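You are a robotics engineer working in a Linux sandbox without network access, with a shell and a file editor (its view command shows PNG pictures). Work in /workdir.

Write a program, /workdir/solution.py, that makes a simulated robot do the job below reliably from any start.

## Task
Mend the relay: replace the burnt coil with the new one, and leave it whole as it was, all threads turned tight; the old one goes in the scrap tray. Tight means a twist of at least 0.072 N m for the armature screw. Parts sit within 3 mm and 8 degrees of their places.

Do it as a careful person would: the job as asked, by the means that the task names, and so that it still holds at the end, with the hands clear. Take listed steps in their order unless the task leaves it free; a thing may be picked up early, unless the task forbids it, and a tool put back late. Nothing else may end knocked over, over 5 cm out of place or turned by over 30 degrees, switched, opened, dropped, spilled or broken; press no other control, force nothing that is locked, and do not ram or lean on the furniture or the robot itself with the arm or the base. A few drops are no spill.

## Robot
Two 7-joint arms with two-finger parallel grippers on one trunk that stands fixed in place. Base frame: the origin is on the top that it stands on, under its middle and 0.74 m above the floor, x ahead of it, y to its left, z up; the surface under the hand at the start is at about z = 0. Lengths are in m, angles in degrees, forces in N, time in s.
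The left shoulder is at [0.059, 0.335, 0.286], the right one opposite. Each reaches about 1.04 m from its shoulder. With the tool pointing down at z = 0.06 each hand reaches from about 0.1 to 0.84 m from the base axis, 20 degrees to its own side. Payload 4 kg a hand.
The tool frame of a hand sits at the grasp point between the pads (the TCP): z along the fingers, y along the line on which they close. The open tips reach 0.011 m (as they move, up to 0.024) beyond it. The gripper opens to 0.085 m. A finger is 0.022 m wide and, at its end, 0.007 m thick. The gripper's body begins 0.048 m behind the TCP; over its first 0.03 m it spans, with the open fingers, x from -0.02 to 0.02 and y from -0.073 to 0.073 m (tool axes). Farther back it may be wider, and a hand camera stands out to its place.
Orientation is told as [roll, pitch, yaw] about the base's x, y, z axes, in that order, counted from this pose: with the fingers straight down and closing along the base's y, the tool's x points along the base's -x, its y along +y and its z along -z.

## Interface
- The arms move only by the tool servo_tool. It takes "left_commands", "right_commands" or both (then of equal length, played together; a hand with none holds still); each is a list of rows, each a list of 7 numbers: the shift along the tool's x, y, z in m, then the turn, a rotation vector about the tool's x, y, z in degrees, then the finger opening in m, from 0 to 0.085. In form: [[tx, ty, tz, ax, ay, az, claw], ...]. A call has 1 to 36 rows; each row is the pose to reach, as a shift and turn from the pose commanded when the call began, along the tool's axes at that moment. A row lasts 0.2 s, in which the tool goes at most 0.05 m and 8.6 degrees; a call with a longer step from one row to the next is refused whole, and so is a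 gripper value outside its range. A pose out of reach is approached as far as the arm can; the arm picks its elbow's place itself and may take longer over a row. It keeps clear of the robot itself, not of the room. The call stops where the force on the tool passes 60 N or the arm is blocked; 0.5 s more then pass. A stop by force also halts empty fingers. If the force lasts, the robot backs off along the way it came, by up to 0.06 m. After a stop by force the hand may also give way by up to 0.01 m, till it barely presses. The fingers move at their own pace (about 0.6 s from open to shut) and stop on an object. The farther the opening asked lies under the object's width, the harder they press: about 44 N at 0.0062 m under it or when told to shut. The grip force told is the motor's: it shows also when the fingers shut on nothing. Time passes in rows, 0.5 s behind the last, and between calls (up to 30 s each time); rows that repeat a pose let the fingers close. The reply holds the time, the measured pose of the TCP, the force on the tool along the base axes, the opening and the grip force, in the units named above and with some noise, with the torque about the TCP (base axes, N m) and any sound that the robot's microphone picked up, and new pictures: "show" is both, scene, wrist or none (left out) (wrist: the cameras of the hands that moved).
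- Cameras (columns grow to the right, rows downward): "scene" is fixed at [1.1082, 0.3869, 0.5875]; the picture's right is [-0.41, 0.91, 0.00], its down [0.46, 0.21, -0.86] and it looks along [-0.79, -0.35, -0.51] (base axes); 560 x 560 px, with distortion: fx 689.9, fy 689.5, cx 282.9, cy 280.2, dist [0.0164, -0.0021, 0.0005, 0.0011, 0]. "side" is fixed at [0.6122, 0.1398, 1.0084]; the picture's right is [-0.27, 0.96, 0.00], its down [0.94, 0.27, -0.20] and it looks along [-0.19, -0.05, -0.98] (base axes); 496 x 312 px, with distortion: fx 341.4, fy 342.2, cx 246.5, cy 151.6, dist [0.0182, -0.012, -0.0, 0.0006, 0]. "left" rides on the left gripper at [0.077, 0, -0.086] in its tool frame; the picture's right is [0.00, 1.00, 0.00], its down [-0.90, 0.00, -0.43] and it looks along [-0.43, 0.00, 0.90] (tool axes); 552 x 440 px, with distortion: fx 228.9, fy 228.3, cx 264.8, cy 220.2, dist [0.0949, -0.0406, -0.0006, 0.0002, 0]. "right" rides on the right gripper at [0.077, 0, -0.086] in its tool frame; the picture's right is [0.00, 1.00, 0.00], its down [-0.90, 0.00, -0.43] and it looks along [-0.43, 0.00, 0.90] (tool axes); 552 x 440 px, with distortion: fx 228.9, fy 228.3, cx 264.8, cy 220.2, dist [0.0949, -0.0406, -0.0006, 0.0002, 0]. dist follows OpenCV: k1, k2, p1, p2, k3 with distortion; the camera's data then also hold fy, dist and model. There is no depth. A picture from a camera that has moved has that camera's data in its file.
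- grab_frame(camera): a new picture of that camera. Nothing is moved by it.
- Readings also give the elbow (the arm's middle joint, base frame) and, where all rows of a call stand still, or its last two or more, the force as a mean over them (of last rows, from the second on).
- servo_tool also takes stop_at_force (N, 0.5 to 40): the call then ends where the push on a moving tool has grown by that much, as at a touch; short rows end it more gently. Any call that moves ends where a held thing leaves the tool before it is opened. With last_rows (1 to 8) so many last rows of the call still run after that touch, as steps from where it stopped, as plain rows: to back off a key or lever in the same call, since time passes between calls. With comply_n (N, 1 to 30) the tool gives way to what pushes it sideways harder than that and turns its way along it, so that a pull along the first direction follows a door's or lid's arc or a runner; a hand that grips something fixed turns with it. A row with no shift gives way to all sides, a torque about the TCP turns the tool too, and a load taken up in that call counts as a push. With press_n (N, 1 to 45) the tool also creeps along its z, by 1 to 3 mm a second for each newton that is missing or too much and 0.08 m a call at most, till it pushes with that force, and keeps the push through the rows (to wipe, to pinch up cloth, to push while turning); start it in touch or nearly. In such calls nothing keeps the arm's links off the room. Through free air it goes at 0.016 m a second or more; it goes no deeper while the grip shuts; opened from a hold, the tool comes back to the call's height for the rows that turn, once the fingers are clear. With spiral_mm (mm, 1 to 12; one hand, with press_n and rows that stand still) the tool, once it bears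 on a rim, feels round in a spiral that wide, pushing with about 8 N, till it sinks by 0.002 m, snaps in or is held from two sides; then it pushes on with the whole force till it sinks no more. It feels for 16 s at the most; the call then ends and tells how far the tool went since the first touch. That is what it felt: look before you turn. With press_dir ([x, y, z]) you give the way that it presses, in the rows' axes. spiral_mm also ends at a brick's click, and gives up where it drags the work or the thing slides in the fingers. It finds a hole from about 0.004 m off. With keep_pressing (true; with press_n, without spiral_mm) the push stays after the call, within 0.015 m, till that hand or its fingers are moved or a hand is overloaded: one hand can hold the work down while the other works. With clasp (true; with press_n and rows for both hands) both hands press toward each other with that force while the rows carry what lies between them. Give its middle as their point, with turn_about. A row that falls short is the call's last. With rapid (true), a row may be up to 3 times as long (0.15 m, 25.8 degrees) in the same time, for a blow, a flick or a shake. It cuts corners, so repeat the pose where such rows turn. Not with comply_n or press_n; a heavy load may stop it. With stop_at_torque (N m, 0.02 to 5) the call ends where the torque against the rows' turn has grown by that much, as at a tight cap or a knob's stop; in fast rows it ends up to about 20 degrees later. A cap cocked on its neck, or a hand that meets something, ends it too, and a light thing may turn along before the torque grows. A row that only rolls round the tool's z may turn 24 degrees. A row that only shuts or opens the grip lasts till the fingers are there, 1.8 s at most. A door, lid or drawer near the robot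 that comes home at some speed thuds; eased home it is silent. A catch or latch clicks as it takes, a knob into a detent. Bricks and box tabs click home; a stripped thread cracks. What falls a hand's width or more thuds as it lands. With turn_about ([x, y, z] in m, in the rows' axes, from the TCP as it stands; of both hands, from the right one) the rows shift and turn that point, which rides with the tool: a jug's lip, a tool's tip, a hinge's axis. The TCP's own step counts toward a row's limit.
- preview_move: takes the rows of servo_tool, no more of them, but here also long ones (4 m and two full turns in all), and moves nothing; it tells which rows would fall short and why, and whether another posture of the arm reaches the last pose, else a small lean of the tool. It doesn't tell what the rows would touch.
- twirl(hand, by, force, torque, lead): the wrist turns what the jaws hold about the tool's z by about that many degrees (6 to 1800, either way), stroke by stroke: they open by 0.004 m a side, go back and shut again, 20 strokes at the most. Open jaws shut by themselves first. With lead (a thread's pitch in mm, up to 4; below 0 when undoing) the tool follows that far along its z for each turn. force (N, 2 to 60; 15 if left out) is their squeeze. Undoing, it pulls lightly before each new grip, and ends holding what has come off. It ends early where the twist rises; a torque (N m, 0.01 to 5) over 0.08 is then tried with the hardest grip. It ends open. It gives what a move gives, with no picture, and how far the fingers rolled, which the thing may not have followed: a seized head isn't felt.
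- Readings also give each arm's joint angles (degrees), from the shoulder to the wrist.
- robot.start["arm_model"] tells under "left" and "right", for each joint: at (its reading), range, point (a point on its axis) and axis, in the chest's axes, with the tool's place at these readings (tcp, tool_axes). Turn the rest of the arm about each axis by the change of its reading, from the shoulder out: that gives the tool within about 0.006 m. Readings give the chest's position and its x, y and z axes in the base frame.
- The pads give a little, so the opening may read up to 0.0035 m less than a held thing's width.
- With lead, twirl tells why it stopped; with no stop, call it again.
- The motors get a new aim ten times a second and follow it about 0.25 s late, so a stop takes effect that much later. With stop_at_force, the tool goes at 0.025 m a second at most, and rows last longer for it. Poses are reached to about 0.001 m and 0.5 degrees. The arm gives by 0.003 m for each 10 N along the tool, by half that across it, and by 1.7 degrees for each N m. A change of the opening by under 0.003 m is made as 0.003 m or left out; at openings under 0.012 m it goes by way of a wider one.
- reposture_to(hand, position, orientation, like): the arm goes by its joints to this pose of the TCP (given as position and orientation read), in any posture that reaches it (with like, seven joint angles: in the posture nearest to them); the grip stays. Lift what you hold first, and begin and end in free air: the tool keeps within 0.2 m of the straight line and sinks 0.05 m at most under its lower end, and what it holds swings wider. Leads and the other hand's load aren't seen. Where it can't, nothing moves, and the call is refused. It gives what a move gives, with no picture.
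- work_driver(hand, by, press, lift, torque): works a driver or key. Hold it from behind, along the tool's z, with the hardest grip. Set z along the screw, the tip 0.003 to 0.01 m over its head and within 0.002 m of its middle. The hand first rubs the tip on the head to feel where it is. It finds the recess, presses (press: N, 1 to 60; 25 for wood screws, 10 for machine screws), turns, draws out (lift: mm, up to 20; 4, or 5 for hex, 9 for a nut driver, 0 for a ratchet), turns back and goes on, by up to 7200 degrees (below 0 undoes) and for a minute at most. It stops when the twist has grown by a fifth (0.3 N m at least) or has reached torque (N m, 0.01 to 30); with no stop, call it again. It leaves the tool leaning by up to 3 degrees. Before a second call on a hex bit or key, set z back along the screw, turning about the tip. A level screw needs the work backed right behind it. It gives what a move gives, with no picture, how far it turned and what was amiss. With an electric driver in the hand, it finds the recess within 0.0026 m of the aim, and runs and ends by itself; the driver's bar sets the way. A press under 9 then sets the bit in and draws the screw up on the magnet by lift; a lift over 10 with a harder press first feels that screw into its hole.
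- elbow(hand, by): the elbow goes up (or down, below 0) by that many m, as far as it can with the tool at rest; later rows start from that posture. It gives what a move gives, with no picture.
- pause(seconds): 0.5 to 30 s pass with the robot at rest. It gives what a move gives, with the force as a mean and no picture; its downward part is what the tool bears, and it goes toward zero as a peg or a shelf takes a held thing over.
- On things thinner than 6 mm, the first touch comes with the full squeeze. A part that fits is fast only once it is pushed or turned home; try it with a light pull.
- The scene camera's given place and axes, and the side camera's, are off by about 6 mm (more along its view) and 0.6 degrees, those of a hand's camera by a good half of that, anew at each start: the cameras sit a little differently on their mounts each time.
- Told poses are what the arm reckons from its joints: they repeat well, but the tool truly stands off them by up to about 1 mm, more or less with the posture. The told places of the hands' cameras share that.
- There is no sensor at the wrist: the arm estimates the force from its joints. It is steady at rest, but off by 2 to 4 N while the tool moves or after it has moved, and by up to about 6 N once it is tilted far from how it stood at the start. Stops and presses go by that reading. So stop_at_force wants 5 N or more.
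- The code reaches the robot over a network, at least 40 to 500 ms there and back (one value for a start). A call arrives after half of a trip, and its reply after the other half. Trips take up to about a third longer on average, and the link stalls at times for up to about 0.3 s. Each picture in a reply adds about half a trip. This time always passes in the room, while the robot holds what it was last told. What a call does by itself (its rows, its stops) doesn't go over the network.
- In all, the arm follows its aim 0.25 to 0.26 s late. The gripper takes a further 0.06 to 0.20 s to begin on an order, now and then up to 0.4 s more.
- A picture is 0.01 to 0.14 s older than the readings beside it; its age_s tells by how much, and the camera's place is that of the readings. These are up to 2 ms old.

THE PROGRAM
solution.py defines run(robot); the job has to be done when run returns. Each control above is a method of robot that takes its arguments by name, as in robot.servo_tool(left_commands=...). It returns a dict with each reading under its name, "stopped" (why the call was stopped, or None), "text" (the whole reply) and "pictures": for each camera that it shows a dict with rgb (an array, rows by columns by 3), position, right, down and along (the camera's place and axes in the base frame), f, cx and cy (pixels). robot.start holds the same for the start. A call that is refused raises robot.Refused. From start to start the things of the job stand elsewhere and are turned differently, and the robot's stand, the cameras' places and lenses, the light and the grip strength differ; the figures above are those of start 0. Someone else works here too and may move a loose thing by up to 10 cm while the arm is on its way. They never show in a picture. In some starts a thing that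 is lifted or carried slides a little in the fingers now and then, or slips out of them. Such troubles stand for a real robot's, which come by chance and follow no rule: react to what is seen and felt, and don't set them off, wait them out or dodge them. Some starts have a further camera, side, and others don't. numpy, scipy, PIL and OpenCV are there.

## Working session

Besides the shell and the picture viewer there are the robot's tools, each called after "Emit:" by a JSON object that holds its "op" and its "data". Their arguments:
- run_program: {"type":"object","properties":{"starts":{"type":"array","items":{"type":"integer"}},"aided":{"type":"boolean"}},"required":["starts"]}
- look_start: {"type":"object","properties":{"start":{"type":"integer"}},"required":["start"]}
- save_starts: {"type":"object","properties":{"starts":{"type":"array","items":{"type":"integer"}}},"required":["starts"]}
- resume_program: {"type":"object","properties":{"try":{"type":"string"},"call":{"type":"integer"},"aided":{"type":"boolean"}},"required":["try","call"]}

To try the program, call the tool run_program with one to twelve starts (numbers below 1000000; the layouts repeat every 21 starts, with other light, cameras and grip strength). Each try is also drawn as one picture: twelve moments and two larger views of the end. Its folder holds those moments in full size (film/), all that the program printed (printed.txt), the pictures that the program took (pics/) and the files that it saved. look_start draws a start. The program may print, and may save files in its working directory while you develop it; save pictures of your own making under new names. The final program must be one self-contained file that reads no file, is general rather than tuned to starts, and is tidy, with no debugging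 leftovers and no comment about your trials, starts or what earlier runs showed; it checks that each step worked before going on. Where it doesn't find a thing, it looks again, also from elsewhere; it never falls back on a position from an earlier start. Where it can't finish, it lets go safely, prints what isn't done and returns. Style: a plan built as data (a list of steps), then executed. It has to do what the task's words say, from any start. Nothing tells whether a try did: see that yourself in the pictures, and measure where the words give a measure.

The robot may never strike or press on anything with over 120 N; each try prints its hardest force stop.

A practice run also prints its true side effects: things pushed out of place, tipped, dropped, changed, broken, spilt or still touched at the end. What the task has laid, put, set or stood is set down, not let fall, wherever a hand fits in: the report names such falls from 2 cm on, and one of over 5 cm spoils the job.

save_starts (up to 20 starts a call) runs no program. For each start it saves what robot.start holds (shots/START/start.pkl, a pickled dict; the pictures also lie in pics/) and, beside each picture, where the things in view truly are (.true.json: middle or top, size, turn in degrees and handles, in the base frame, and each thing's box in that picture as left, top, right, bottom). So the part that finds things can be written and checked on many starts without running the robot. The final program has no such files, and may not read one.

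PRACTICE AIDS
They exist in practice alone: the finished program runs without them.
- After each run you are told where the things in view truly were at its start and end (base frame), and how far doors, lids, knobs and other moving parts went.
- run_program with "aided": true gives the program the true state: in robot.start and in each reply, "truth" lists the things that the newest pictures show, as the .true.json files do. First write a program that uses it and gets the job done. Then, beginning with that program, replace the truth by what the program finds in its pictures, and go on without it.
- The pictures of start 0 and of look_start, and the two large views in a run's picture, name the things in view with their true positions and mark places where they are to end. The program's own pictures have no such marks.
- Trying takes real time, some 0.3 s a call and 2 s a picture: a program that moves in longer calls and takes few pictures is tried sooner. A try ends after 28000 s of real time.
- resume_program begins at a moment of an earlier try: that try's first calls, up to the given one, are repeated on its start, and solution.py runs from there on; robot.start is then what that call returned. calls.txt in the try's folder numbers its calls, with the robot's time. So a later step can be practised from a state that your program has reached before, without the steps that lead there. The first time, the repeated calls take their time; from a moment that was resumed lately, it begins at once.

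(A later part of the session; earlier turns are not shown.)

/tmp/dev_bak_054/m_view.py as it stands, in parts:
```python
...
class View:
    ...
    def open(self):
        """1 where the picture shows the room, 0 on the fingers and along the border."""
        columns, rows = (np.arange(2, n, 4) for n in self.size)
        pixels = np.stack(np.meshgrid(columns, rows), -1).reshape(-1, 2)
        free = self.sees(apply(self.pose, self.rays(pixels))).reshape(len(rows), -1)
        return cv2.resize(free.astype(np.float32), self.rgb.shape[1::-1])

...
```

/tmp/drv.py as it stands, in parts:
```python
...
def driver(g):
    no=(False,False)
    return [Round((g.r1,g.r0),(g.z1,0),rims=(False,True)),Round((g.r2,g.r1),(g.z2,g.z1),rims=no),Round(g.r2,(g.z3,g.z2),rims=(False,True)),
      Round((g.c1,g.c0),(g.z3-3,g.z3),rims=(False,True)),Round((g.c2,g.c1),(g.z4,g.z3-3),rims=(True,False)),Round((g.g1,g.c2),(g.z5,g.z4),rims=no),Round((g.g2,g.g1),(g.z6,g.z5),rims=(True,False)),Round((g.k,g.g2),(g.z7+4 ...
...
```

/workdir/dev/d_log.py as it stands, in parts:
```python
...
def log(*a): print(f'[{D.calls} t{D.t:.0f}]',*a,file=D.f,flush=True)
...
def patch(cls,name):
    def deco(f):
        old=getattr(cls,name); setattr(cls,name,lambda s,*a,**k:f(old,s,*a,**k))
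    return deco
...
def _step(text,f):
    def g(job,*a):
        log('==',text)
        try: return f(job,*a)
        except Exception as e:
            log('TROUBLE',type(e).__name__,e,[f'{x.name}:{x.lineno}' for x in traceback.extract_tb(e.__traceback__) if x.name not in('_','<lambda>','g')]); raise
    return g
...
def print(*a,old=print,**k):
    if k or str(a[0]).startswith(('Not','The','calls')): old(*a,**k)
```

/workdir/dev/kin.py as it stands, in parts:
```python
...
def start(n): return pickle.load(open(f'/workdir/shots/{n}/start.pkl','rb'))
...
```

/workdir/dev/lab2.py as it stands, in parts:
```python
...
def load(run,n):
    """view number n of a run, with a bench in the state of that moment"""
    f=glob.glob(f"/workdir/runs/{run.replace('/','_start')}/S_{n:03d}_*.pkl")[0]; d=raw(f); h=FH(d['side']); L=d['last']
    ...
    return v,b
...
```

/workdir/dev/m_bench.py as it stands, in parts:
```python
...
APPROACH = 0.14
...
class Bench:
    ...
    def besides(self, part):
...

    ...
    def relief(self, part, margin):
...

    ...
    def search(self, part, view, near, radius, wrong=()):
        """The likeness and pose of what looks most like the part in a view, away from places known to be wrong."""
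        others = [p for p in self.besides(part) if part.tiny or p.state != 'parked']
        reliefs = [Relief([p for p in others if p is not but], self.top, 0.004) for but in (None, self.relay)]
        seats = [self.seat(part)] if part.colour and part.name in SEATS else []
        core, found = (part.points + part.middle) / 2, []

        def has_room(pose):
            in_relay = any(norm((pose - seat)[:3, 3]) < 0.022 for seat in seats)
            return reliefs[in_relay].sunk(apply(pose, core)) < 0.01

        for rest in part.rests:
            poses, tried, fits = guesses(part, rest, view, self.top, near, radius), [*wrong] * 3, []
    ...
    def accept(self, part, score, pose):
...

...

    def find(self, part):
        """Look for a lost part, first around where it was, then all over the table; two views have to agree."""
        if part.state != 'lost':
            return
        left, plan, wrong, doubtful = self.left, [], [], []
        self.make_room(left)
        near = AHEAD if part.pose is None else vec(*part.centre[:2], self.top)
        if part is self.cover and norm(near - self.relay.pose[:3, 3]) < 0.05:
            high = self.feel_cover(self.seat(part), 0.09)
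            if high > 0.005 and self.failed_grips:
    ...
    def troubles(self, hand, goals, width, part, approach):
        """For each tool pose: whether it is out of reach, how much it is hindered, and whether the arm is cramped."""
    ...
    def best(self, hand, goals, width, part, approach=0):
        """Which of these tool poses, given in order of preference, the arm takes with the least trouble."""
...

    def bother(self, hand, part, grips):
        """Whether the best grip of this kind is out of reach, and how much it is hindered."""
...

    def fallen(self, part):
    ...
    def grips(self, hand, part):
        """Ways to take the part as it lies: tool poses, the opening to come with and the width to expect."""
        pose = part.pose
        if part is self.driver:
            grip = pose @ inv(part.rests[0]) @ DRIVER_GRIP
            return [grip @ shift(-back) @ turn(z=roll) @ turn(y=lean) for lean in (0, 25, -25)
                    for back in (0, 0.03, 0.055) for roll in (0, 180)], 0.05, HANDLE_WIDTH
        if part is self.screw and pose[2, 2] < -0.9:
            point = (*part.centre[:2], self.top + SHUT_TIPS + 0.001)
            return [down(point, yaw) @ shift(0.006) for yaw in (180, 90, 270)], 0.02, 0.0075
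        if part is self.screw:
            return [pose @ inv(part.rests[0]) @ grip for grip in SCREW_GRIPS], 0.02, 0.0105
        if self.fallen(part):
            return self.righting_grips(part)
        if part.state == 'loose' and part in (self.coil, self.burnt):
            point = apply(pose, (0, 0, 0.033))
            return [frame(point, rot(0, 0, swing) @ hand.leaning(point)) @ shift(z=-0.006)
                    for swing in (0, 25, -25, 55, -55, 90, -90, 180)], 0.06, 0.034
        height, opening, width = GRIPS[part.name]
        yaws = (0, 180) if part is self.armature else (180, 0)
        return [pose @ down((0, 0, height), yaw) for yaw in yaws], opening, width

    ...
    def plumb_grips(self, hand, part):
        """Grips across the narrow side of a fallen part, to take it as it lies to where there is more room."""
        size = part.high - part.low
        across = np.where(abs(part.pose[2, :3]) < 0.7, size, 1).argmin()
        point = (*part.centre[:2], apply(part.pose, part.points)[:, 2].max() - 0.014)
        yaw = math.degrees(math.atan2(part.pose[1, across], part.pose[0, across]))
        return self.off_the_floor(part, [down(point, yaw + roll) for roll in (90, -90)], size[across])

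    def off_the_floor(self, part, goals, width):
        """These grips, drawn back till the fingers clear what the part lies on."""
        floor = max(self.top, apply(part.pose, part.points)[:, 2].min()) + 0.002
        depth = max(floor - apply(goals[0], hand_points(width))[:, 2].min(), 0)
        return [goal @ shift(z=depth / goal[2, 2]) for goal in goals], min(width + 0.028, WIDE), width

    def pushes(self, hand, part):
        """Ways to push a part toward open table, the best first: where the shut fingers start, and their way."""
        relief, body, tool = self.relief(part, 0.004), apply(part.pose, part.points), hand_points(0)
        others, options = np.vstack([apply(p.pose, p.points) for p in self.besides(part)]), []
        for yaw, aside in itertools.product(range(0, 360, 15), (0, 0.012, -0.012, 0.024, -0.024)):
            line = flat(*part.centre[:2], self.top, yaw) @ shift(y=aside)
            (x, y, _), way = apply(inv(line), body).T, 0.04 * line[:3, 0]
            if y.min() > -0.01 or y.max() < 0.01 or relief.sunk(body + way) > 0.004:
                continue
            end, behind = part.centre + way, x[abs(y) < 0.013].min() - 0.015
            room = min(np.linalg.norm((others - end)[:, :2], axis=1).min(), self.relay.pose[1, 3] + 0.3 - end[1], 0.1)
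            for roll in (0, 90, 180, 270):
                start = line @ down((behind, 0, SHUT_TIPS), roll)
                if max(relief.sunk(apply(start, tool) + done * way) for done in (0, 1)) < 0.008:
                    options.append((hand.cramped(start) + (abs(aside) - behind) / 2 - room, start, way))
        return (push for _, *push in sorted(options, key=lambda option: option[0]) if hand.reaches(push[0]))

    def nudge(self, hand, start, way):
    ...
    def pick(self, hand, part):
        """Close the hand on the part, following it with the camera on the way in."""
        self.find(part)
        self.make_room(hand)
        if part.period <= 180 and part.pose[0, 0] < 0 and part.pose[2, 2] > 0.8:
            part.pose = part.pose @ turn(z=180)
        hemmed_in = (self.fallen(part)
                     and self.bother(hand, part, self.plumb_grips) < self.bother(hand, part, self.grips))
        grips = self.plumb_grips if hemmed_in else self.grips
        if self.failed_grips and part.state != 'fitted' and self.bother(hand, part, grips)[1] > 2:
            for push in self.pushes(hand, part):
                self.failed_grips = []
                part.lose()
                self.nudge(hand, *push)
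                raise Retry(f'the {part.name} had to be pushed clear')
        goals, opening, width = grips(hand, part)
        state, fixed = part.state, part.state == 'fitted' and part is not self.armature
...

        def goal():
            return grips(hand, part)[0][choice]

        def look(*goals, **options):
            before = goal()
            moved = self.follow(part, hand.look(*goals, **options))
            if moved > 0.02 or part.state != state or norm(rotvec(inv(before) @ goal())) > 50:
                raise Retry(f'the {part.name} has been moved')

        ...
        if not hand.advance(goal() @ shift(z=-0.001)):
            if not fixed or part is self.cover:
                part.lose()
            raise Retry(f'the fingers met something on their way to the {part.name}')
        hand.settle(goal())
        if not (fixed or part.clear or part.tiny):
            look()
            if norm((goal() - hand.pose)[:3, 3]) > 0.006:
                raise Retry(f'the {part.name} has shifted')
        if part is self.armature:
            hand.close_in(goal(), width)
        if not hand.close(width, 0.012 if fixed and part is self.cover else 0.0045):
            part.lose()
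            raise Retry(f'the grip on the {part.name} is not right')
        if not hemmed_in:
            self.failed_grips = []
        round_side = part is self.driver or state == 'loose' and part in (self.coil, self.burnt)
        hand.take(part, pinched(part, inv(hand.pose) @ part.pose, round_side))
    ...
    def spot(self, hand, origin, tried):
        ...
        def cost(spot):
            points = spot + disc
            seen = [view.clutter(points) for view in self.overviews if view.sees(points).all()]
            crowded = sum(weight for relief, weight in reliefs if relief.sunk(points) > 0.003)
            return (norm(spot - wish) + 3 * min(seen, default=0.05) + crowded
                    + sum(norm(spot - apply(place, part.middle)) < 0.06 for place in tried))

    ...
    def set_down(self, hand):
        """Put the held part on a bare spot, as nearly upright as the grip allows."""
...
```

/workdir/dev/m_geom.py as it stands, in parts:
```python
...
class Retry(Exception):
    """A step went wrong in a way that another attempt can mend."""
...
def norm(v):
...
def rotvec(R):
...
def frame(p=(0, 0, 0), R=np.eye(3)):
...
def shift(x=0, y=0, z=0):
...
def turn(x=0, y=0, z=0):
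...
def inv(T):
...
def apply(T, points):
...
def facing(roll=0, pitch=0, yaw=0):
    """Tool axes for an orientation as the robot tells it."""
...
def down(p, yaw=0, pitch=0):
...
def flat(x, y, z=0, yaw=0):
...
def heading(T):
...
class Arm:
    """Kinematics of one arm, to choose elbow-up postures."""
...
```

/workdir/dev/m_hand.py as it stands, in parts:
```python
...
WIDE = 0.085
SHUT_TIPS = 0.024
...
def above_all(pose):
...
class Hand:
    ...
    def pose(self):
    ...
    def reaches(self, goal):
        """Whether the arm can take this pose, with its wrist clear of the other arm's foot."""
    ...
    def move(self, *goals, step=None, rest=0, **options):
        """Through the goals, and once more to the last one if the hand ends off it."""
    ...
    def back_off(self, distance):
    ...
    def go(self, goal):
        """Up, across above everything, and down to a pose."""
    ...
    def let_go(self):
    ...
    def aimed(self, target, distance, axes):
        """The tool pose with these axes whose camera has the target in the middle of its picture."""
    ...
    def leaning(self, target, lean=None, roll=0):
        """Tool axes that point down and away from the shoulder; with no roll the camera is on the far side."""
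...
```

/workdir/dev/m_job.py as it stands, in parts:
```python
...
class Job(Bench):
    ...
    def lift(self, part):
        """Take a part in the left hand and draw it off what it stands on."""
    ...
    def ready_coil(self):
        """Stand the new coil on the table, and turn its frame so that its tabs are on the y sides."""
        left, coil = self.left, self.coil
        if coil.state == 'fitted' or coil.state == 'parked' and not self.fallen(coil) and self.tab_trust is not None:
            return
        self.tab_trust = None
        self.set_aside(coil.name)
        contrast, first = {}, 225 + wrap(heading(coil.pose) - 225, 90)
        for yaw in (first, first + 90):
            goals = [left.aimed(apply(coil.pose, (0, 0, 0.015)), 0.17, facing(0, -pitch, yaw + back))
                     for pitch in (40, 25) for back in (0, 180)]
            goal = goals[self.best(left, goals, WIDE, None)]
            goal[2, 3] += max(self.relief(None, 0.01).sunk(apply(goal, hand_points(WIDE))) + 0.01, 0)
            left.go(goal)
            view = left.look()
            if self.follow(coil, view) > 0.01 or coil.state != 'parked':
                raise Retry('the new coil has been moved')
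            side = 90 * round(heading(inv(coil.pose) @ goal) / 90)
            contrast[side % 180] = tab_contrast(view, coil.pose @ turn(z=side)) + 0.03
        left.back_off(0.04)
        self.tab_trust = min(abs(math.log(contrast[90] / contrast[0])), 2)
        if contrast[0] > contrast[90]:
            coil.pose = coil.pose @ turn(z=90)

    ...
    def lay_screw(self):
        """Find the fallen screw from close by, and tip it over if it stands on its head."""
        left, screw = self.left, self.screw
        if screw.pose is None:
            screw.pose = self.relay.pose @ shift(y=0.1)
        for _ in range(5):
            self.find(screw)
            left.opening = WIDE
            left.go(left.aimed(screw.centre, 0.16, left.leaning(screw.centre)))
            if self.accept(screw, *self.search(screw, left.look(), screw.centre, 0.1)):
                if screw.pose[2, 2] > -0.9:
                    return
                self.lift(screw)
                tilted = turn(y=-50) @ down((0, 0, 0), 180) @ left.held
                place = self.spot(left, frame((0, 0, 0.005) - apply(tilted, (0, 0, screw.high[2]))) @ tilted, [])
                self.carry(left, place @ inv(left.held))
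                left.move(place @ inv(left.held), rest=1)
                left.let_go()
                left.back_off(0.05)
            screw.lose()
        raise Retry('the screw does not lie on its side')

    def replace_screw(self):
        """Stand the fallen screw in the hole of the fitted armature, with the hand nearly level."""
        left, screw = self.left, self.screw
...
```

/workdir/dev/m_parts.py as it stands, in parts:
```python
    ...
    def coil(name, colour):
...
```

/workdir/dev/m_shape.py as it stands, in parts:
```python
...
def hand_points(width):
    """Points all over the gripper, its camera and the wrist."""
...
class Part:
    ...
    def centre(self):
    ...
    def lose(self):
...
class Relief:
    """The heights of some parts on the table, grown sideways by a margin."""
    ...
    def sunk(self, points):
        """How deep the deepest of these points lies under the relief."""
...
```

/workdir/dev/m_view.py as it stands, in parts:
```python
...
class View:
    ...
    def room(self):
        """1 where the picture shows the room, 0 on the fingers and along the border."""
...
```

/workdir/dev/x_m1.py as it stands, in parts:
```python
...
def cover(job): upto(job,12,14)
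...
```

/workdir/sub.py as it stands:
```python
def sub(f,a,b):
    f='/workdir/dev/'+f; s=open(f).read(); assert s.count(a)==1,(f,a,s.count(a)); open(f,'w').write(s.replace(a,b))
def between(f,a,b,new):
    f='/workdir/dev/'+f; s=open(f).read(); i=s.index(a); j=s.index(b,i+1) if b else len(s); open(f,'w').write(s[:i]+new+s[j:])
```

```bash
cd /workdir; cat > /tmp/e7.py <<'E'
from sub import *
sub('m_bench.py',"point = (*part.centre[:2], self.top + SHUT_TIPS + 0.001)","point = (*part.centre[:2], self.top + SHUT_TIPS + 0.003)")
sub('m_bench.py','''        """Grips across the narrow side of a fallen part, to take it as it lies to where there is more room."""
        size = part.high - part.low
        across = np.where(abs(part.pose[2, :3]) < 0.7, size, 1).argmin()
        point = (*part.centre[:2], apply(part.pose, part.points)[:, 2].max() - 0.014)
        yaw = math.degrees(math.atan2(part.pose[1, across], part.pose[0, across]))
        return self.off_the_floor(part, [down(point, yaw + roll) for roll in (90, -90)], size[across])
''','''        """Grips that take a fallen part as it lies to a better place: across its narrow side, or leaning out to it."""
        size, axes = part.high - part.low, part.pose[:3, :3]
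        outward = hand.leaning(part.centre)[:2, 2]
        across = np.where((abs(axes[2]) < 0.7) & (size < 0.075), size + 0.2 * abs(outward @ axes[:2]), 1).argmin()
        point = (*part.centre[:2], apply(part.pose, part.points)[:, 2].max() - 0.014)
        yaw = math.degrees(math.atan2(axes[1, across], axes[0, across]))
        leans = (0, 25, 45) if norm(outward) > 0.01 else (0,)
        goals = [down(point, yaw + roll, lean) for lean in leans for roll in (90, -90)]
        return self.off_the_floor(part, goals, size[across])
''')
sub('m_bench.py','''        depth = max(floor - apply(goals[0], hand_points(width))[:, 2].min(), 0)
        return [goal @ shift(z=depth / goal[2, 2]) for goal in goals], min(width + 0.028, WIDE), width
''','''        tool = hand_points(width)
        goals = [goal @ shift(z=max(floor - apply(goal, tool)[:, 2].min(), 0) / goal[2, 2]) for goal in goals]
        return goals, min(width + 0.028, WIDE), width
''')
sub('m_bench.py','''        return (push for _, *push in sorted(options, key=lambda option: option[0]) if hand.reaches(push[0]))
''','''        return ((start, way) for _, start, way in sorted(options, key=lambda option: option[0])
                if hand.reaches(above_all(start)) and hand.reaches(frame(way) @ start))
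''')
sub('m_bench.py','''        def goal():
            return grips(hand, part)[0][choice]
''','''        def goal():
            now = grips(hand, part)[0]
            if fallen or self.fallen(part):
                return min(now, key=lambda grip: norm(rotvec(inv(goals[choice]) @ grip)))
            return now[choice]
''')
sub('m_bench.py','''        hemmed_in = (self.fallen(part)
                     and self.bother(hand, part, self.plumb_grips) < self.bother(hand, part, self.grips))
''','''        fallen = self.fallen(part)
        hemmed_in = fallen and self.bother(hand, part, self.plumb_grips) < self.bother(hand, part, self.grips)
''')
sub('m_bench.py','''            if moved > 0.02 or part.state != state or norm(rotvec(inv(before) @ goal())) > 50:
''','''            changed = (part.state, self.fallen(part)) != (state, fallen)
            if moved > 0.02 or changed or norm(rotvec(inv(before) @ goal())) > 50:
''')
sub('m_bench.py','''            if fallen or self.fallen(part):
''','''            if fallen:
''')
sub('m_bench.py','''                raise Retry(f'the {part.name} has shifted')
''','''                self.failed_grips.pop()
                raise Retry(f'the {part.name} has shifted')
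''')
sub('m_bench.py','''        others = [p for p in self.besides(part) if part.tiny or p.state != 'parked']
        reliefs = [Relief([p for p in others if p is not but], self.top, 0.004) for but in (None, self.relay)]
''','''        others = [p for p in self.besides(part) if p.state != 'parked' or part.tiny and not p.clear]
        reliefs = [Relief([p for p in others if p is not but], self.top, 0.004) for but in (None, self.relay)]
''')
sub('m_bench.py','''            return reliefs[in_relay].sunk(apply(pose, core)) < 0.01
''','''            return reliefs[in_relay].sunk(apply(pose, core)) < 0.01 and not (part.tiny and on_blade(pose))

        def on_blade(pose):
            x, y, z = apply(inv(self.driver.pose) @ pose, part.middle)
            return math.hypot(x, y) < 0.011 and -0.11 < z < 0.005
''')
sub('m_job.py','''            left.go(left.aimed(screw.centre, 0.16, left.leaning(screw.centre)))
            if self.accept(screw, *self.search(screw, left.look(), screw.centre, 0.1)):
''','''            screw.lose()
            view = self.look_close([left.aimed(screw.centre, 0.16, left.leaning(screw.centre, roll=roll))
                                    for roll in (0, 90, -90, 180)])
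            if self.accept(screw, *self.search(screw, view, screw.centre, 0.1)):
''')
sub('m_job.py','''            goals = [left.aimed(apply(coil.pose, (0, 0, 0.015)), 0.17, facing(0, -pitch, yaw + back))
                     for pitch in (40, 25) for back in (0, 180)]
            goal = goals[self.best(left, goals, WIDE, None)]
            goal[2, 3] += max(self.relief(None, 0.01).sunk(apply(goal, hand_points(WIDE))) + 0.01, 0)
            left.go(goal)
            view = left.look()
''','''            view = self.look_close([left.aimed(apply(coil.pose, (0, 0, 0.015)), 0.17, facing(0, -pitch, yaw + back))
                                    for pitch in (40, 25) for back in (0, 180)])
''')
sub('m_bench.py','''    def find(self, part):
''','''    def look_close(self, goals):
        """The left camera's view from the best of these poses, raised till the hand is clear of everything."""
        goal = goals[self.best(self.left, goals, WIDE, None)]
        self.left.go(shift(z=max(self.relief(None, 0.01).sunk(apply(goal, hand_points(WIDE))) + 0.01, 0)) @ goal)
        return self.left.look()

    def find(self, part):
''')
sub('m_job.py','''                if screw.pose[2, 2] > -0.9:
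                    return
''','''                if self.bother(left, screw, self.grips)[1] and norm((screw.centre - self.cover.centre)[:2]) < 0.07:
                    self.lift(self.cover)
                    self.set_down(left)
                if screw.pose[2, 2] > -0.9:
                    return
''')
sub('m_bench.py','''            return (norm(spot - wish) + 3 * min(seen, default=0.05) + crowded
''','''            crowded += part.clear and self.screw.state == 'loose' and norm(spot - self.screw.centre) < 0.13
            return (norm(spot - wish) + 3 * min(seen, default=0.05) + crowded
''')
E
./py /tmp/e7.py; cat > /tmp/v3.py <<'E'
from lab2 import *
import time
class H(Hand):
    def __init__(s,run,side):
        s.side=side; s.arm=Arm(pickle.load(open(f"/workdir/runs/{run.replace('/','_start')}/model.pkl",'rb')),side)
fs=sorted(glob.glob('/workdir/runs/081_start135/S_*.pkl')); print([f[-16:] for f in fs[-10:]])
run='081/135'
for n in range(len(fs)-7,len(fs)+1):
    v,b=load(run,n); p=b.coil; h=H(run,'left'); b.failed_grips=[]
    print(n,p.state,p.centre.round(3),p.pose[:3,2].round(2),b.bother(h,p,b.grips),b.fallen(p) and b.bother(h,p,b.plumb_grips))
P=p.pose
for x in (.825,.87,.92):
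  for yaw in range(0,180,20):
    p.pose=flat(x,.28,0,yaw)@p.rests[1]@shift(z=-.021)
    g,o,w=b.plumb_grips(h,p); t=b.troubles(h,g,o,p,APPROACH); print(x,yaw,round(w,3),b.bother(h,p,b.grips),t.index(min(t)),min(t),g[t.index(min(t))][:3,3].round(3))
E
./py /tmp/v3.py; awk -F'[[ ]' '$2>=240' runs/081_start135/log.txt | grep -vE "==|TROUBLE" | cut -c1-170 | head -40
```

```text
['5/S_058_pick.pkl', '5/S_059_pick.pkl', '_review_hold.pkl', '5/S_061_find.pkl', '5/S_062_find.pkl', '5/S_063_find.pkl', '5/S_064_find.pkl', '5/S_065_find.pkl', '5/S_066_find.pkl', '5/S_067_pick.pkl']
60 held [0.79 0.26 0.03] [0. 0. 1.] (True, 0) False
61 lost [0.7  0.26 0.1 ] [ 0.01 -0.01  1.  ] (False, 0) False
62 lost [0.7  0.26 0.1 ] [ 0.01 -0.01  1.  ] (False, 0) False
63 lost [0.82 0.28 0.02] [ 0.81  0.59 -0.05] (True, 0) (False, 0)
64 lost [0.82 0.28 0.02] [ 0.81  0.59 -0.05] (True, 0) (False, 0)
65 lost [0.82 0.28 0.02] [ 0.81  0.58 -0.  ] (True, 0) (False, 0)
66 lost [0.82 0.28 0.02] [ 0.81  0.58 -0.  ] (True, 0) (False, 0)
67 loose [0.83 0.28 0.03] [-0.01  0.07 -1.  ] (False, 0) (False, 0)
0.825 0 0.036 (True, 0) 2 (False, 0, np.False_) [0.82 0.28 0.03]
0.825 20 0.036 (True, 0) 2 (False, 0, np.False_) [0.82 0.28 0.03]
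0.825 40 0.036 (True, 0) 2 (False, 0, np.False_) [0.82 0.28 0.03]
0.825 60 0.042 (True, 0) 2 (False, 0, np.False_) [0.82 0.28 0.03]
0.825 80 0.042 (True, 0) 2 (False, 0, np.False_) [0.82 0.28 0.03]
0.825 100 0.042 (True, 0) 2 (False, 0, np.False_) [0.82 0.28 0.03]
0.825 120 0.042 (False, 0) 2 (False, 0, np.False_) [0.82 0.28 0.03]
0.825 140 0.036 (False, 0) 3 (False, 0, np.False_) [0.82 0.28 0.03]
0.825 160 0.036 (False, 0) 3 (False, 0, np.False_) [0.82 0.28 0.03]
0.87 0 0.036 (True, 0) 2 (False, 0, np.False_) [0.87 0.28 0.03]
0.87 20 0.036 (True, 0) 2 (False, 0, np.False_) [0.87 0.28 0.03]
0.87 40 0.036 (True, 0) 2 (False, 0, np.False_) [0.87 0.28 0.03]
0.87 60 0.042 (True, 0) 2 (False, 0, np.False_) [0.87 0.28 0.03]
0.87 80 0.042 (True, 0) 2 (False, 0, np.False_) [0.87 0.28 0.03]
0.87 100 0.042 (True, 0) 2 (False, 0, np.False_) [0.87 0.28 0.03]
0.87 120 0.042 (False, 0) 2 (False, 0, np.False_) [0.87 0.28 0.03]
0.87 140 0.036 (False, 0) 3 (False, 0, np.False_) [0.87 0.28 0.03]
0.87 160 0.036 (False, 0) 3 (False, 0, np.False_) [0.87 0.28 0.03]
0.92 0 0.036 (True, 0) 2 (False, 0, np.False_) [0.92 0.28 0.03]
0.92 20 0.036 (True, 0) 4 (False, 0, np.False_) [0.92 0.28 0.03]
0.92 40 0.036 (True, 0) 4 (False, 0, np.False_) [0.92 0.28 0.03]
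0.92 60 0.042 (True, 0) 4 (False, 0, np.False_) [0.92 0.28 0.03]
0.92 80 0.042 (True, 0) 2 (False, 0, np.False_) [0.92 0.28 0.03]
0.92 100 0.042 (True, 0) 2 (False, 0, np.False_) [0.92 0.28 0.03]
0.92 120 0.042 (True, 0) 4 (False, 0, np.False_) [0.92 0.28 0.03]
0.92 140 0.036 (False, 0) 5 (False, 0, np.False_) [0.92 0.28 0.03]
0.92 160 0.036 (False, 0) 5 (False, 0, np.False_) [0.92 0.28 0.03]
[240 t619]  match new coil loose 058_pick 0.53 d [ 0.09  0.43 -8.  ] err [-0.07  0.35  0.95] yaw -1.3 tilt 0/0
[246 t629]  match new coil loose 059_pick 0.72 d [-0.55 -0.26  0.  ] err [-0.62  0.1   0.95] yaw 1.2 tilt 0/0
[247 t633]  close left True 0.0356 [0.8, -1.1, 0.3] [0.0, 18.6, 174.3] q [ 5. 60. -0. 61.  0. 40.  0.]
[248 t635] INHAND coil left [-3.44  0.23 18.68] belief [-4.44  0.   17.97] yaw -97.0 tilt 0 z 0.033
[249 t636]  spot new coil [480.   259.99   1.04] -45
[250 t639] SLIDE coil left [ 77.35 -59.14 134.17] belief [-4.44  0.   17.97] yaw 93.0 tilt 90 z 0.018
[250 t639] STOPPED stopped in row 11 (left hand): the held thing left the tool; the commanded pose is now the measured one
[251 t641] AT coil [0.825, 0.282, 0.018] yaw 36.0 tilt 90
[254 t649]  match new coil lost 061_find 0.32 d [-0.05 -0.02  0.  ] err [2.07 0.27 3.95] yaw -14.1 tilt 0/90
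[254 t649]  match new coil lost 061_find 0.63 d [-0.07 -0.03  0.  ] err [0.77 0.24 1.93] yaw 3.8 tilt 90/90
[254 t649]  match new coil lost 061_find 0.40 d [ 0.33 -0.6   0.  ] err [ 6.66 -1.99  3.93] yaw 1.3 tilt 180/90
[254 t649]  search new coil 061_find 0.54 [825.77 282.24  19.93] err [0.77 0.24 1.93] yaw 3.8 tilt 90/90
[257 t661]  match new coil lost 062_find 0.67 d [-2.76 -0.82 -1.33] err [-1.99 -0.58  0.6 ] yaw 7.0 tilt 93/90
[259 t666] NUDGE [792.01 299.32  25.04] 150 [ 34.64 -20.     0.  ]
[261 t670]  match new coil lost 063_find 0.66 d [0.97 0.51 6.94] err [-0.65 -0.42  7.78] yaw 9.3 tilt 90/90
[261 t670]  match new coil lost 063_find 0.60 d [-0.08  0.02  0.  ] err [0.81 3.36 3.93] yaw -0.5 tilt 180/90
[261 t670]  search new coil 063_find 0.56 [824.35 281.58  25.78] err [-0.65 -0.42  7.78] yaw 9.3 tilt 90/90
[264 t677]  match new coil lost 064_find 0.62 d [-1.18 -0.33 -6.94] err [-1.83 -0.76  0.84] yaw 9.4 tilt 90/90
[266 t681] NUDGE [787.58 290.78  25.04] 165 [ 38.64 -10.35   0.  ]
[268 t685]  match new coil lost 065_find 0.66 d [0.12 6.11 8.  ] err [ 3.81  2.46 11.95] yaw -0.5 tilt 180/90
[268 t685]  match new coil lost 065_find 0.63 d [ 0.03 -0.02  0.  ] err [-1.61 -0.92  0.84] yaw -1.1 tilt 90/90
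[268 t685]  match new coil lost 065_find 0.60 d [0.12 0.08 0.02] err [1.2  3.42 3.95] yaw 1.1 tilt 180/90
[268 t685]  search new coil 065_find 0.66 [828.81 284.46  29.95] err [ 3.81  2.46 11.95] yaw -0.5 tilt 180/90
[271 t693]  match new coil lost 066_find 0.45 d [-1.01  0.76 -0.02] err [ 2.8   3.21 11.93] yaw -0.6 tilt 176/90
[275 t705]  match new coil loose 067_pick 0.41 d [ 6.13 -8.5  -7.98] err [ 8.93 -5.29  3.95] yaw 0.1 tilt 180/90
[275 t705]  match new coil loose 067_pick 0.44 d [ 5.26 -5.9   0.  ] err [ 7.5  -3.58  3.95] yaw -1.0 tilt 180/90
[275 t705]  match new coil loose 067_pick 0.64 d [0.29 0.73 0.25] err [0.74 0.24 0.84] yaw -15.0 tilt 90/90
[275 t705]  match new coil loose 067_pick 0.30 d [-8.29  7.93  0.02] err [0.81 2.42 3.95] yaw -8.3 tilt 0/90
[275 t705]  search new coil 067_pick 0.55 [825.74 282.24  18.84] err [0.74 0.24 0.84] yaw -15.0 tilt 90/90
[276 t713] END {'coil': ([0.825, 0.282, 0.018], 36.0, 90), 'relay armature': ([0.402, 0.07, 0.084], 180.0, 0), 'armature screw': ([0.375, 0.07, 0.082], 160.0, 0), 'relay 
```

```bash
cd /workdir; cat > dev/x_dn.py <<'E'
def topple(job):
    h=job.left; job.lift(job.coil); rng=np.random.default_rng(int(abs(job.coil.pose[1,3])*1e7)%99991)
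    h.move(shift(z=.03)@h.pose); h.move(h.pose@turn(z=rng.uniform(-70,70))@turn(x=rng.choice([-42,42])),rest=1)
    h.room=WIDE; h.let_go(); job.coil.lose(); h.back_off(.1)
PLAN=[PLAN[0],('topple',_step('topple',topple)),PLAN[5]]
MOST_SETBACKS=6
@patch(Bench,'nudge')
def _(old,s,h,start,way):
    log('NUDGE',start[:3,3]*1e3,round(heading(start)),way*1e3); old(s,h,start,way); log('NUDGED',h.pose[:3,3]*1e3)
E
./mk d_log.py x_dn.py
```

```text
2435 solution.py
smoke ok
```

Emit:
{"op": "run_program", "data": {"starts": [135,4,129,133,137,142,143,144], "aided": true}}

```text
start 135: the program ran to its end; ended at 327 s after 109 calls; force stops 0; side effects: none; picture: runs/082_start135/film.png
truly, at the start (base frame, m): coil middle [0.79, 0.258, 0.021], turned -97.0 degrees; relay armature middle [0.402, 0.07, 0.084], turned 180.0 degrees; armature screw middle [0.375, 0.07, 0.077], turned 180.0 degrees; relay cover middle [0.4, 0.07, 0.06], turned 180.0 degrees; burnt coil middle [0.406, 0.07, 0.053], turned 180.0 degrees; scrap tray top [0.14, 0.002, 0.004], turned 166.0 degrees; leaflet middle [0.406, -0.237, 0.133], turned -165.0 degrees; scrap tray middle [0.14, 0.002, 0.015], turned 166.0 degrees; cross screwdriver middle [0.167, 0.129, 0.015], turned -12.0 degrees
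truly, at the end (base frame, m): coil middle [0.805, 0.231, 0.021], turned 75.0 degrees; relay armature middle [0.402, 0.07, 0.084], turned 180.0 degrees; armature screw middle [0.375, 0.07, 0.077], turned 180.0 degrees; relay cover middle [0.4, 0.07, 0.06], turned 180.0 degrees; burnt coil middle [0.406, 0.07, 0.053], turned 180.0 degrees; scrap tray top [0.14, 0.002, 0.004], turned 166.0 degrees; kitting board middle [0.68, 0.03, 0.008], turned 180.0 degrees; leaflet middle [0.406, -0.237, 0.133], turned -165.0 degrees
Not done: stand the new coil ready
calls 109 time 327.4

start 4: the program ran to its end; ended at 345 s after 136 calls; force stops 0; side effects: none; picture: runs/082_start4/film.png
truly, at the start (base frame, m): coil middle [0.864, 0.262, 0.024], turned 140.0 degrees; relay armature middle [0.552, 0.12, 0.084], turned 180.0 degrees; relay cover middle [0.55, 0.12, 0.06], turned 180.0 degrees; burnt coil middle [0.556, 0.12, 0.053], turned 180.0 degrees; scrap tray top [0.31, -0.008, 0.004], turned -167.0 degrees; cross screwdriver middle [0.332, 0.174, 0.015], turned -36.0 degrees; scrap tray middle [0.31, -0.008, 0.015], turned -167.0 degrees; leaflet middle [0.669, -0.081, 0.133], turned 176.0 degrees
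truly, at the end (base frame, m): coil middle [0.479, 0.311, 0.021], turned -135.0 degrees; relay armature middle [0.552, 0.12, 0.084], turned 180.0 degrees; armature screw middle [0.525, 0.12, 0.077], turned 180.0 degrees; relay cover middle [0.55, 0.12, 0.06], turned 180.0 degrees; burnt coil middle [0.556, 0.12, 0.053], turned 180.0 degrees; scrap tray top [0.31, -0.008, 0.004], turned -167.0 degrees; cross screwdriver middle [0.332, 0.174, 0.015], turned -36.0 degrees; scrap tray middle [0.31, -0.008, 0.015], turned -167.0 degrees; leaflet middle [0.669, -0.081, 0.133], turned 176.0 degrees; kitting board middle [0.78, 0.163, 0.008], turned -166.0 degrees
Not done: stand the new coil ready
calls 136 time 345.3

start 129: the program ran to its end; ended at 391 s after 139 calls; force stops 0; side effects: none; picture: runs/082_start129/film.png
truly, at the start (base frame, m): coil middle [0.825, 0.22, 0.029], turned -122.0 degrees; relay armature middle [0.552, 0.07, 0.084], turned 180.0 degrees; armature screw middle [0.525, 0.07, 0.077], turned 180.0 degrees; relay cover middle [0.55, 0.07, 0.06], turned 180.0 degrees; burnt coil middle [0.556, 0.07, 0.053], turned 180.0 degrees; scrap tray top [0.28, -0.044, 0.004], turned 174.0 degrees; scrap tray middle [0.28, -0.044, 0.015], turned 174.0 degrees; leaflet middle [0.654, -0.182, 0.133], turned -161.0 degrees; cross screwdriver middle [0.243, 0.083, 0.015], turned -11.0 degrees
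truly, at the end (base frame, m): coil middle [0.48, 0.241, 0.021], turned -45.0 degrees; relay armature middle [0.552, 0.07, 0.084], turned 180.0 degrees; armature screw middle [0.525, 0.07, 0.077], turned 180.0 degrees; relay cover middle [0.55, 0.07, 0.06], turned 180.0 degrees; burnt coil middle [0.556, 0.07, 0.053], turned 180.0 degrees; scrap tray top [0.28, -0.044, 0.004], turned 174.0 degrees; cross screwdriver middle [0.243, 0.083, 0.015], turned -11.0 degrees; scrap tray middle [0.28, -0.044, 0.015], turned 174.0 degrees; leaflet middle [0.654, -0.182, 0.133], turned -161.0 degrees; kitting board middle [0.789, 0.126, 0.008], turned -156.0 degrees
Not done: stand the new coil ready
calls 139 time 390.4

start 133: the program ran to its end; ended at 291 s after 99 calls; force stops 0; side effects: none; picture: runs/082_start133/film.png
truly, at the start (base frame, m): coil middle [0.843, 0.182, 0.021], turned -175.0 degrees; relay armature middle [0.502, 0.07, 0.084], turned 180.0 degrees; armature screw middle [0.475, 0.07, 0.077], turned 180.0 degrees; relay cover middle [0.5, 0.07, 0.06], turned 180.0 degrees; burnt coil middle [0.506, 0.07, 0.053], turned 180.0 degrees; scrap tray top [0.329, -0.003, 0.004], turned 169.0 degrees; leaflet middle [0.46, -0.241, 0.133], turned -166.0 degrees; scrap tray middle [0.329, -0.003, 0.015], turned 169.0 degrees; cross screwdriver middle [0.228, 0.203, 0.015], turned -25.0 degrees
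truly, at the end (base frame, m): coil middle [0.507, 0.274, 0.021], turned -135.0 degrees; relay armature middle [0.502, 0.07, 0.084], turned 180.0 degrees; armature screw middle [0.475, 0.07, 0.077], turned 180.0 degrees; relay cover middle [0.5, 0.07, 0.06], turned 180.0 degrees; burnt coil middle [0.506, 0.07, 0.053], turned 180.0 degrees; scrap tray top [0.329, -0.003, 0.004], turned 169.0 degrees; cross screwdriver middle [0.228, 0.203, 0.015], turned -25.0 degrees; scrap tray middle [0.329, -0.003, 0.015], turned 169.0 degrees; leaflet middle [0.46, -0.241, 0.133], turned -166.0 degrees; kitting board middle [0.78, 0.03, 0.008], turned 180.0 degrees
Not done: stand the new coil ready
calls 99 time 291.1

start 137: the program ran to its end; ended at 410 s after 156 calls; force stops 0; side effects: none; picture: runs/082_start137/film.png
truly, at the start (base frame, m): coil middle [0.875, 0.126, 0.029], turned -85.0 degrees; relay armature middle [0.552, 0.12, 0.084], turned 180.0 degrees; armature screw middle [0.525, 0.12, 0.077], turned 180.0 degrees; relay cover middle [0.55, 0.12, 0.06], turned 180.0 degrees; burnt coil middle [0.556, 0.12, 0.053], turned 180.0 degrees; scrap tray top [0.369, 0.051, 0.004], turned 170.0 degrees; leaflet middle [0.475, -0.143, 0.133], turned -178.0 degrees; scrap tray middle [0.369, 0.051, 0.015], turned 170.0 degrees; cross screwdriver middle [0.217, 0.202, 0.015], turned -14.0 degrees
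truly, at the end (base frame, m): coil middle [0.48, 0.31, 0.021], turned -135.0 degrees; relay armature middle [0.552, 0.12, 0.084], turned 180.0 degrees; armature screw middle [0.525, 0.12, 0.077], turned 180.0 degrees; relay cover middle [0.55, 0.12, 0.06], turned 180.0 degrees; burnt coil middle [0.556, 0.12, 0.053], turned 180.0 degrees; scrap tray top [0.369, 0.051, 0.004], turned 170.0 degrees; scrap tray middle [0.369, 0.051, 0.015], turned 170.0 degrees; cross screwdriver middle [0.217, 0.202, 0.015], turned -14.0 degrees; leaflet middle [0.475, -0.143, 0.133], turned -178.0 degrees
Not done: stand the new coil ready
calls 156 time 410.0

start 142: the program ran to its end; ended at 251 s after 92 calls; force stops 0; side effects: none; picture: runs/082_start142/film.png
truly, at the start (base frame, m): coil middle [0.926, 0.057, 0.021], turned -133.0 degrees; relay armature middle [0.502, 0.07, 0.084], turned 180.0 degrees; armature screw middle [0.475, 0.07, 0.077], turned 180.0 degrees; relay cover middle [0.5, 0.07, 0.06], turned 180.0 degrees; burnt coil middle [0.506, 0.07, 0.053], turned 180.0 degrees; scrap tray top [0.256, -0.057, 0.004], turned 175.0 degrees; leaflet middle [0.538, -0.247, 0.133], turned 176.0 degrees; scrap tray middle [0.256, -0.057, 0.015], turned 175.0 degrees; cross screwdriver middle [0.167, 0.162, 0.015], turned -10.0 degrees
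truly, at the end (base frame, m): coil middle [0.52, 0.26, 0.021], turned -134.0 degrees; relay armature middle [0.502, 0.07, 0.084], turned 180.0 degrees; armature screw middle [0.475, 0.07, 0.077], turned 180.0 degrees; relay cover middle [0.5, 0.07, 0.06], turned 180.0 degrees; burnt coil middle [0.506, 0.07, 0.053], turned 180.0 degrees; scrap tray top [0.256, -0.057, 0.004], turned 175.0 degrees; cross screwdriver middle [0.167, 0.162, 0.015], turned -10.0 degrees; scrap tray middle [0.256, -0.057, 0.015], turned 175.0 degrees; leaflet middle [0.538, -0.247, 0.133], turned 176.0 degrees; kitting board middle [0.78, 0.03, 0.008], turned 180.0 degrees
Not done: stand the new coil ready
calls 92 time 251.1

start 143: the program ran to its end; ended at 351 s after 128 calls; force stops 0; side effects: none; picture: runs/082_start143/film.png
truly, at the start (base frame, m): coil middle [0.812, 0.11, 0.024], turned -122.0 degrees; relay armature middle [0.402, 0.07, 0.084], turned -180.0 degrees; armature screw middle [0.375, 0.07, 0.077], turned -180.0 degrees; relay cover middle [0.4, 0.07, 0.06], turned -180.0 degrees; burnt coil middle [0.406, 0.07, 0.053], turned -180.0 degrees; scrap tray top [0.178, -0.118, 0.004], turned -178.0 degrees; leaflet middle [0.533, -0.209, 0.133], turned -178.0 degrees; kitting board middle [0.72, 0.149, 0.008], turned 151.0 degrees; scrap tray middle [0.178, -0.118, 0.015], turned -178.0 degrees
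truly, at the end (base frame, m): coil middle [0.44, 0.26, 0.021], turned 135.0 degrees; relay armature middle [0.402, 0.07, 0.084], turned -180.0 degrees; armature screw middle [0.375, 0.07, 0.077], turned -180.0 degrees; relay cover middle [0.4, 0.07, 0.06], turned -180.0 degrees; burnt coil middle [0.406, 0.07, 0.053], turned -180.0 degrees; scrap tray top [0.178, -0.118, 0.004], turned -178.0 degrees; leaflet middle [0.533, -0.209, 0.133], turned -178.0 degrees; cross screwdriver middle [0.04, 0.136, 0.015], turned -19.0 degrees; scrap tray middle [0.178, -0.118, 0.015], turned -178.0 degrees; kitting board middle [0.72, 0.149, 0.008], turned 151.0 degrees
Not done: stand the new coil ready
calls 128 time 351.1

start 144: the program ran to its end; ended at 270 s after 106 calls; force stops 0; side effects: none; picture: runs/082_start144/film.png
truly, at the start (base frame, m): coil middle [0.826, 0.061, 0.029], turned -95.0 degrees; relay armature middle [0.552, 0.07, 0.084], turned 180.0 degrees; armature screw middle [0.525, 0.07, 0.077], turned 180.0 degrees; relay cover middle [0.55, 0.07, 0.06], turned 180.0 degrees; burnt coil middle [0.556, 0.07, 0.053], turned 180.0 degrees; scrap tray top [0.219, 0.009, 0.004], turned 174.0 degrees; leaflet middle [0.45, -0.2, 0.133], turned 179.0 degrees; cross screwdriver middle [0.289, 0.162, 0.015], turned -17.0 degrees; scrap tray middle [0.219, 0.009, 0.015], turned 174.0 degrees
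truly, at the end (base frame, m): coil middle [0.481, 0.24, 0.021], turned -135.0 degrees; relay armature middle [0.552, 0.07, 0.084], turned 180.0 degrees; armature screw middle [0.525, 0.07, 0.077], turned 180.0 degrees; relay cover middle [0.55, 0.07, 0.06], turned 180.0 degrees; burnt coil middle [0.556, 0.07, 0.053], turned 180.0 degrees; scrap tray top [0.219, 0.009, 0.004], turned 174.0 degrees; cross screwdriver middle [0.289, 0.162, 0.015], turned -17.0 degrees; scrap tray middle [0.219, 0.009, 0.015], turned 174.0 degrees; leaflet middle [0.45, -0.2, 0.133], turned 179.0 degrees
Not done: stand the new coil ready
calls 106 time 269.5
```

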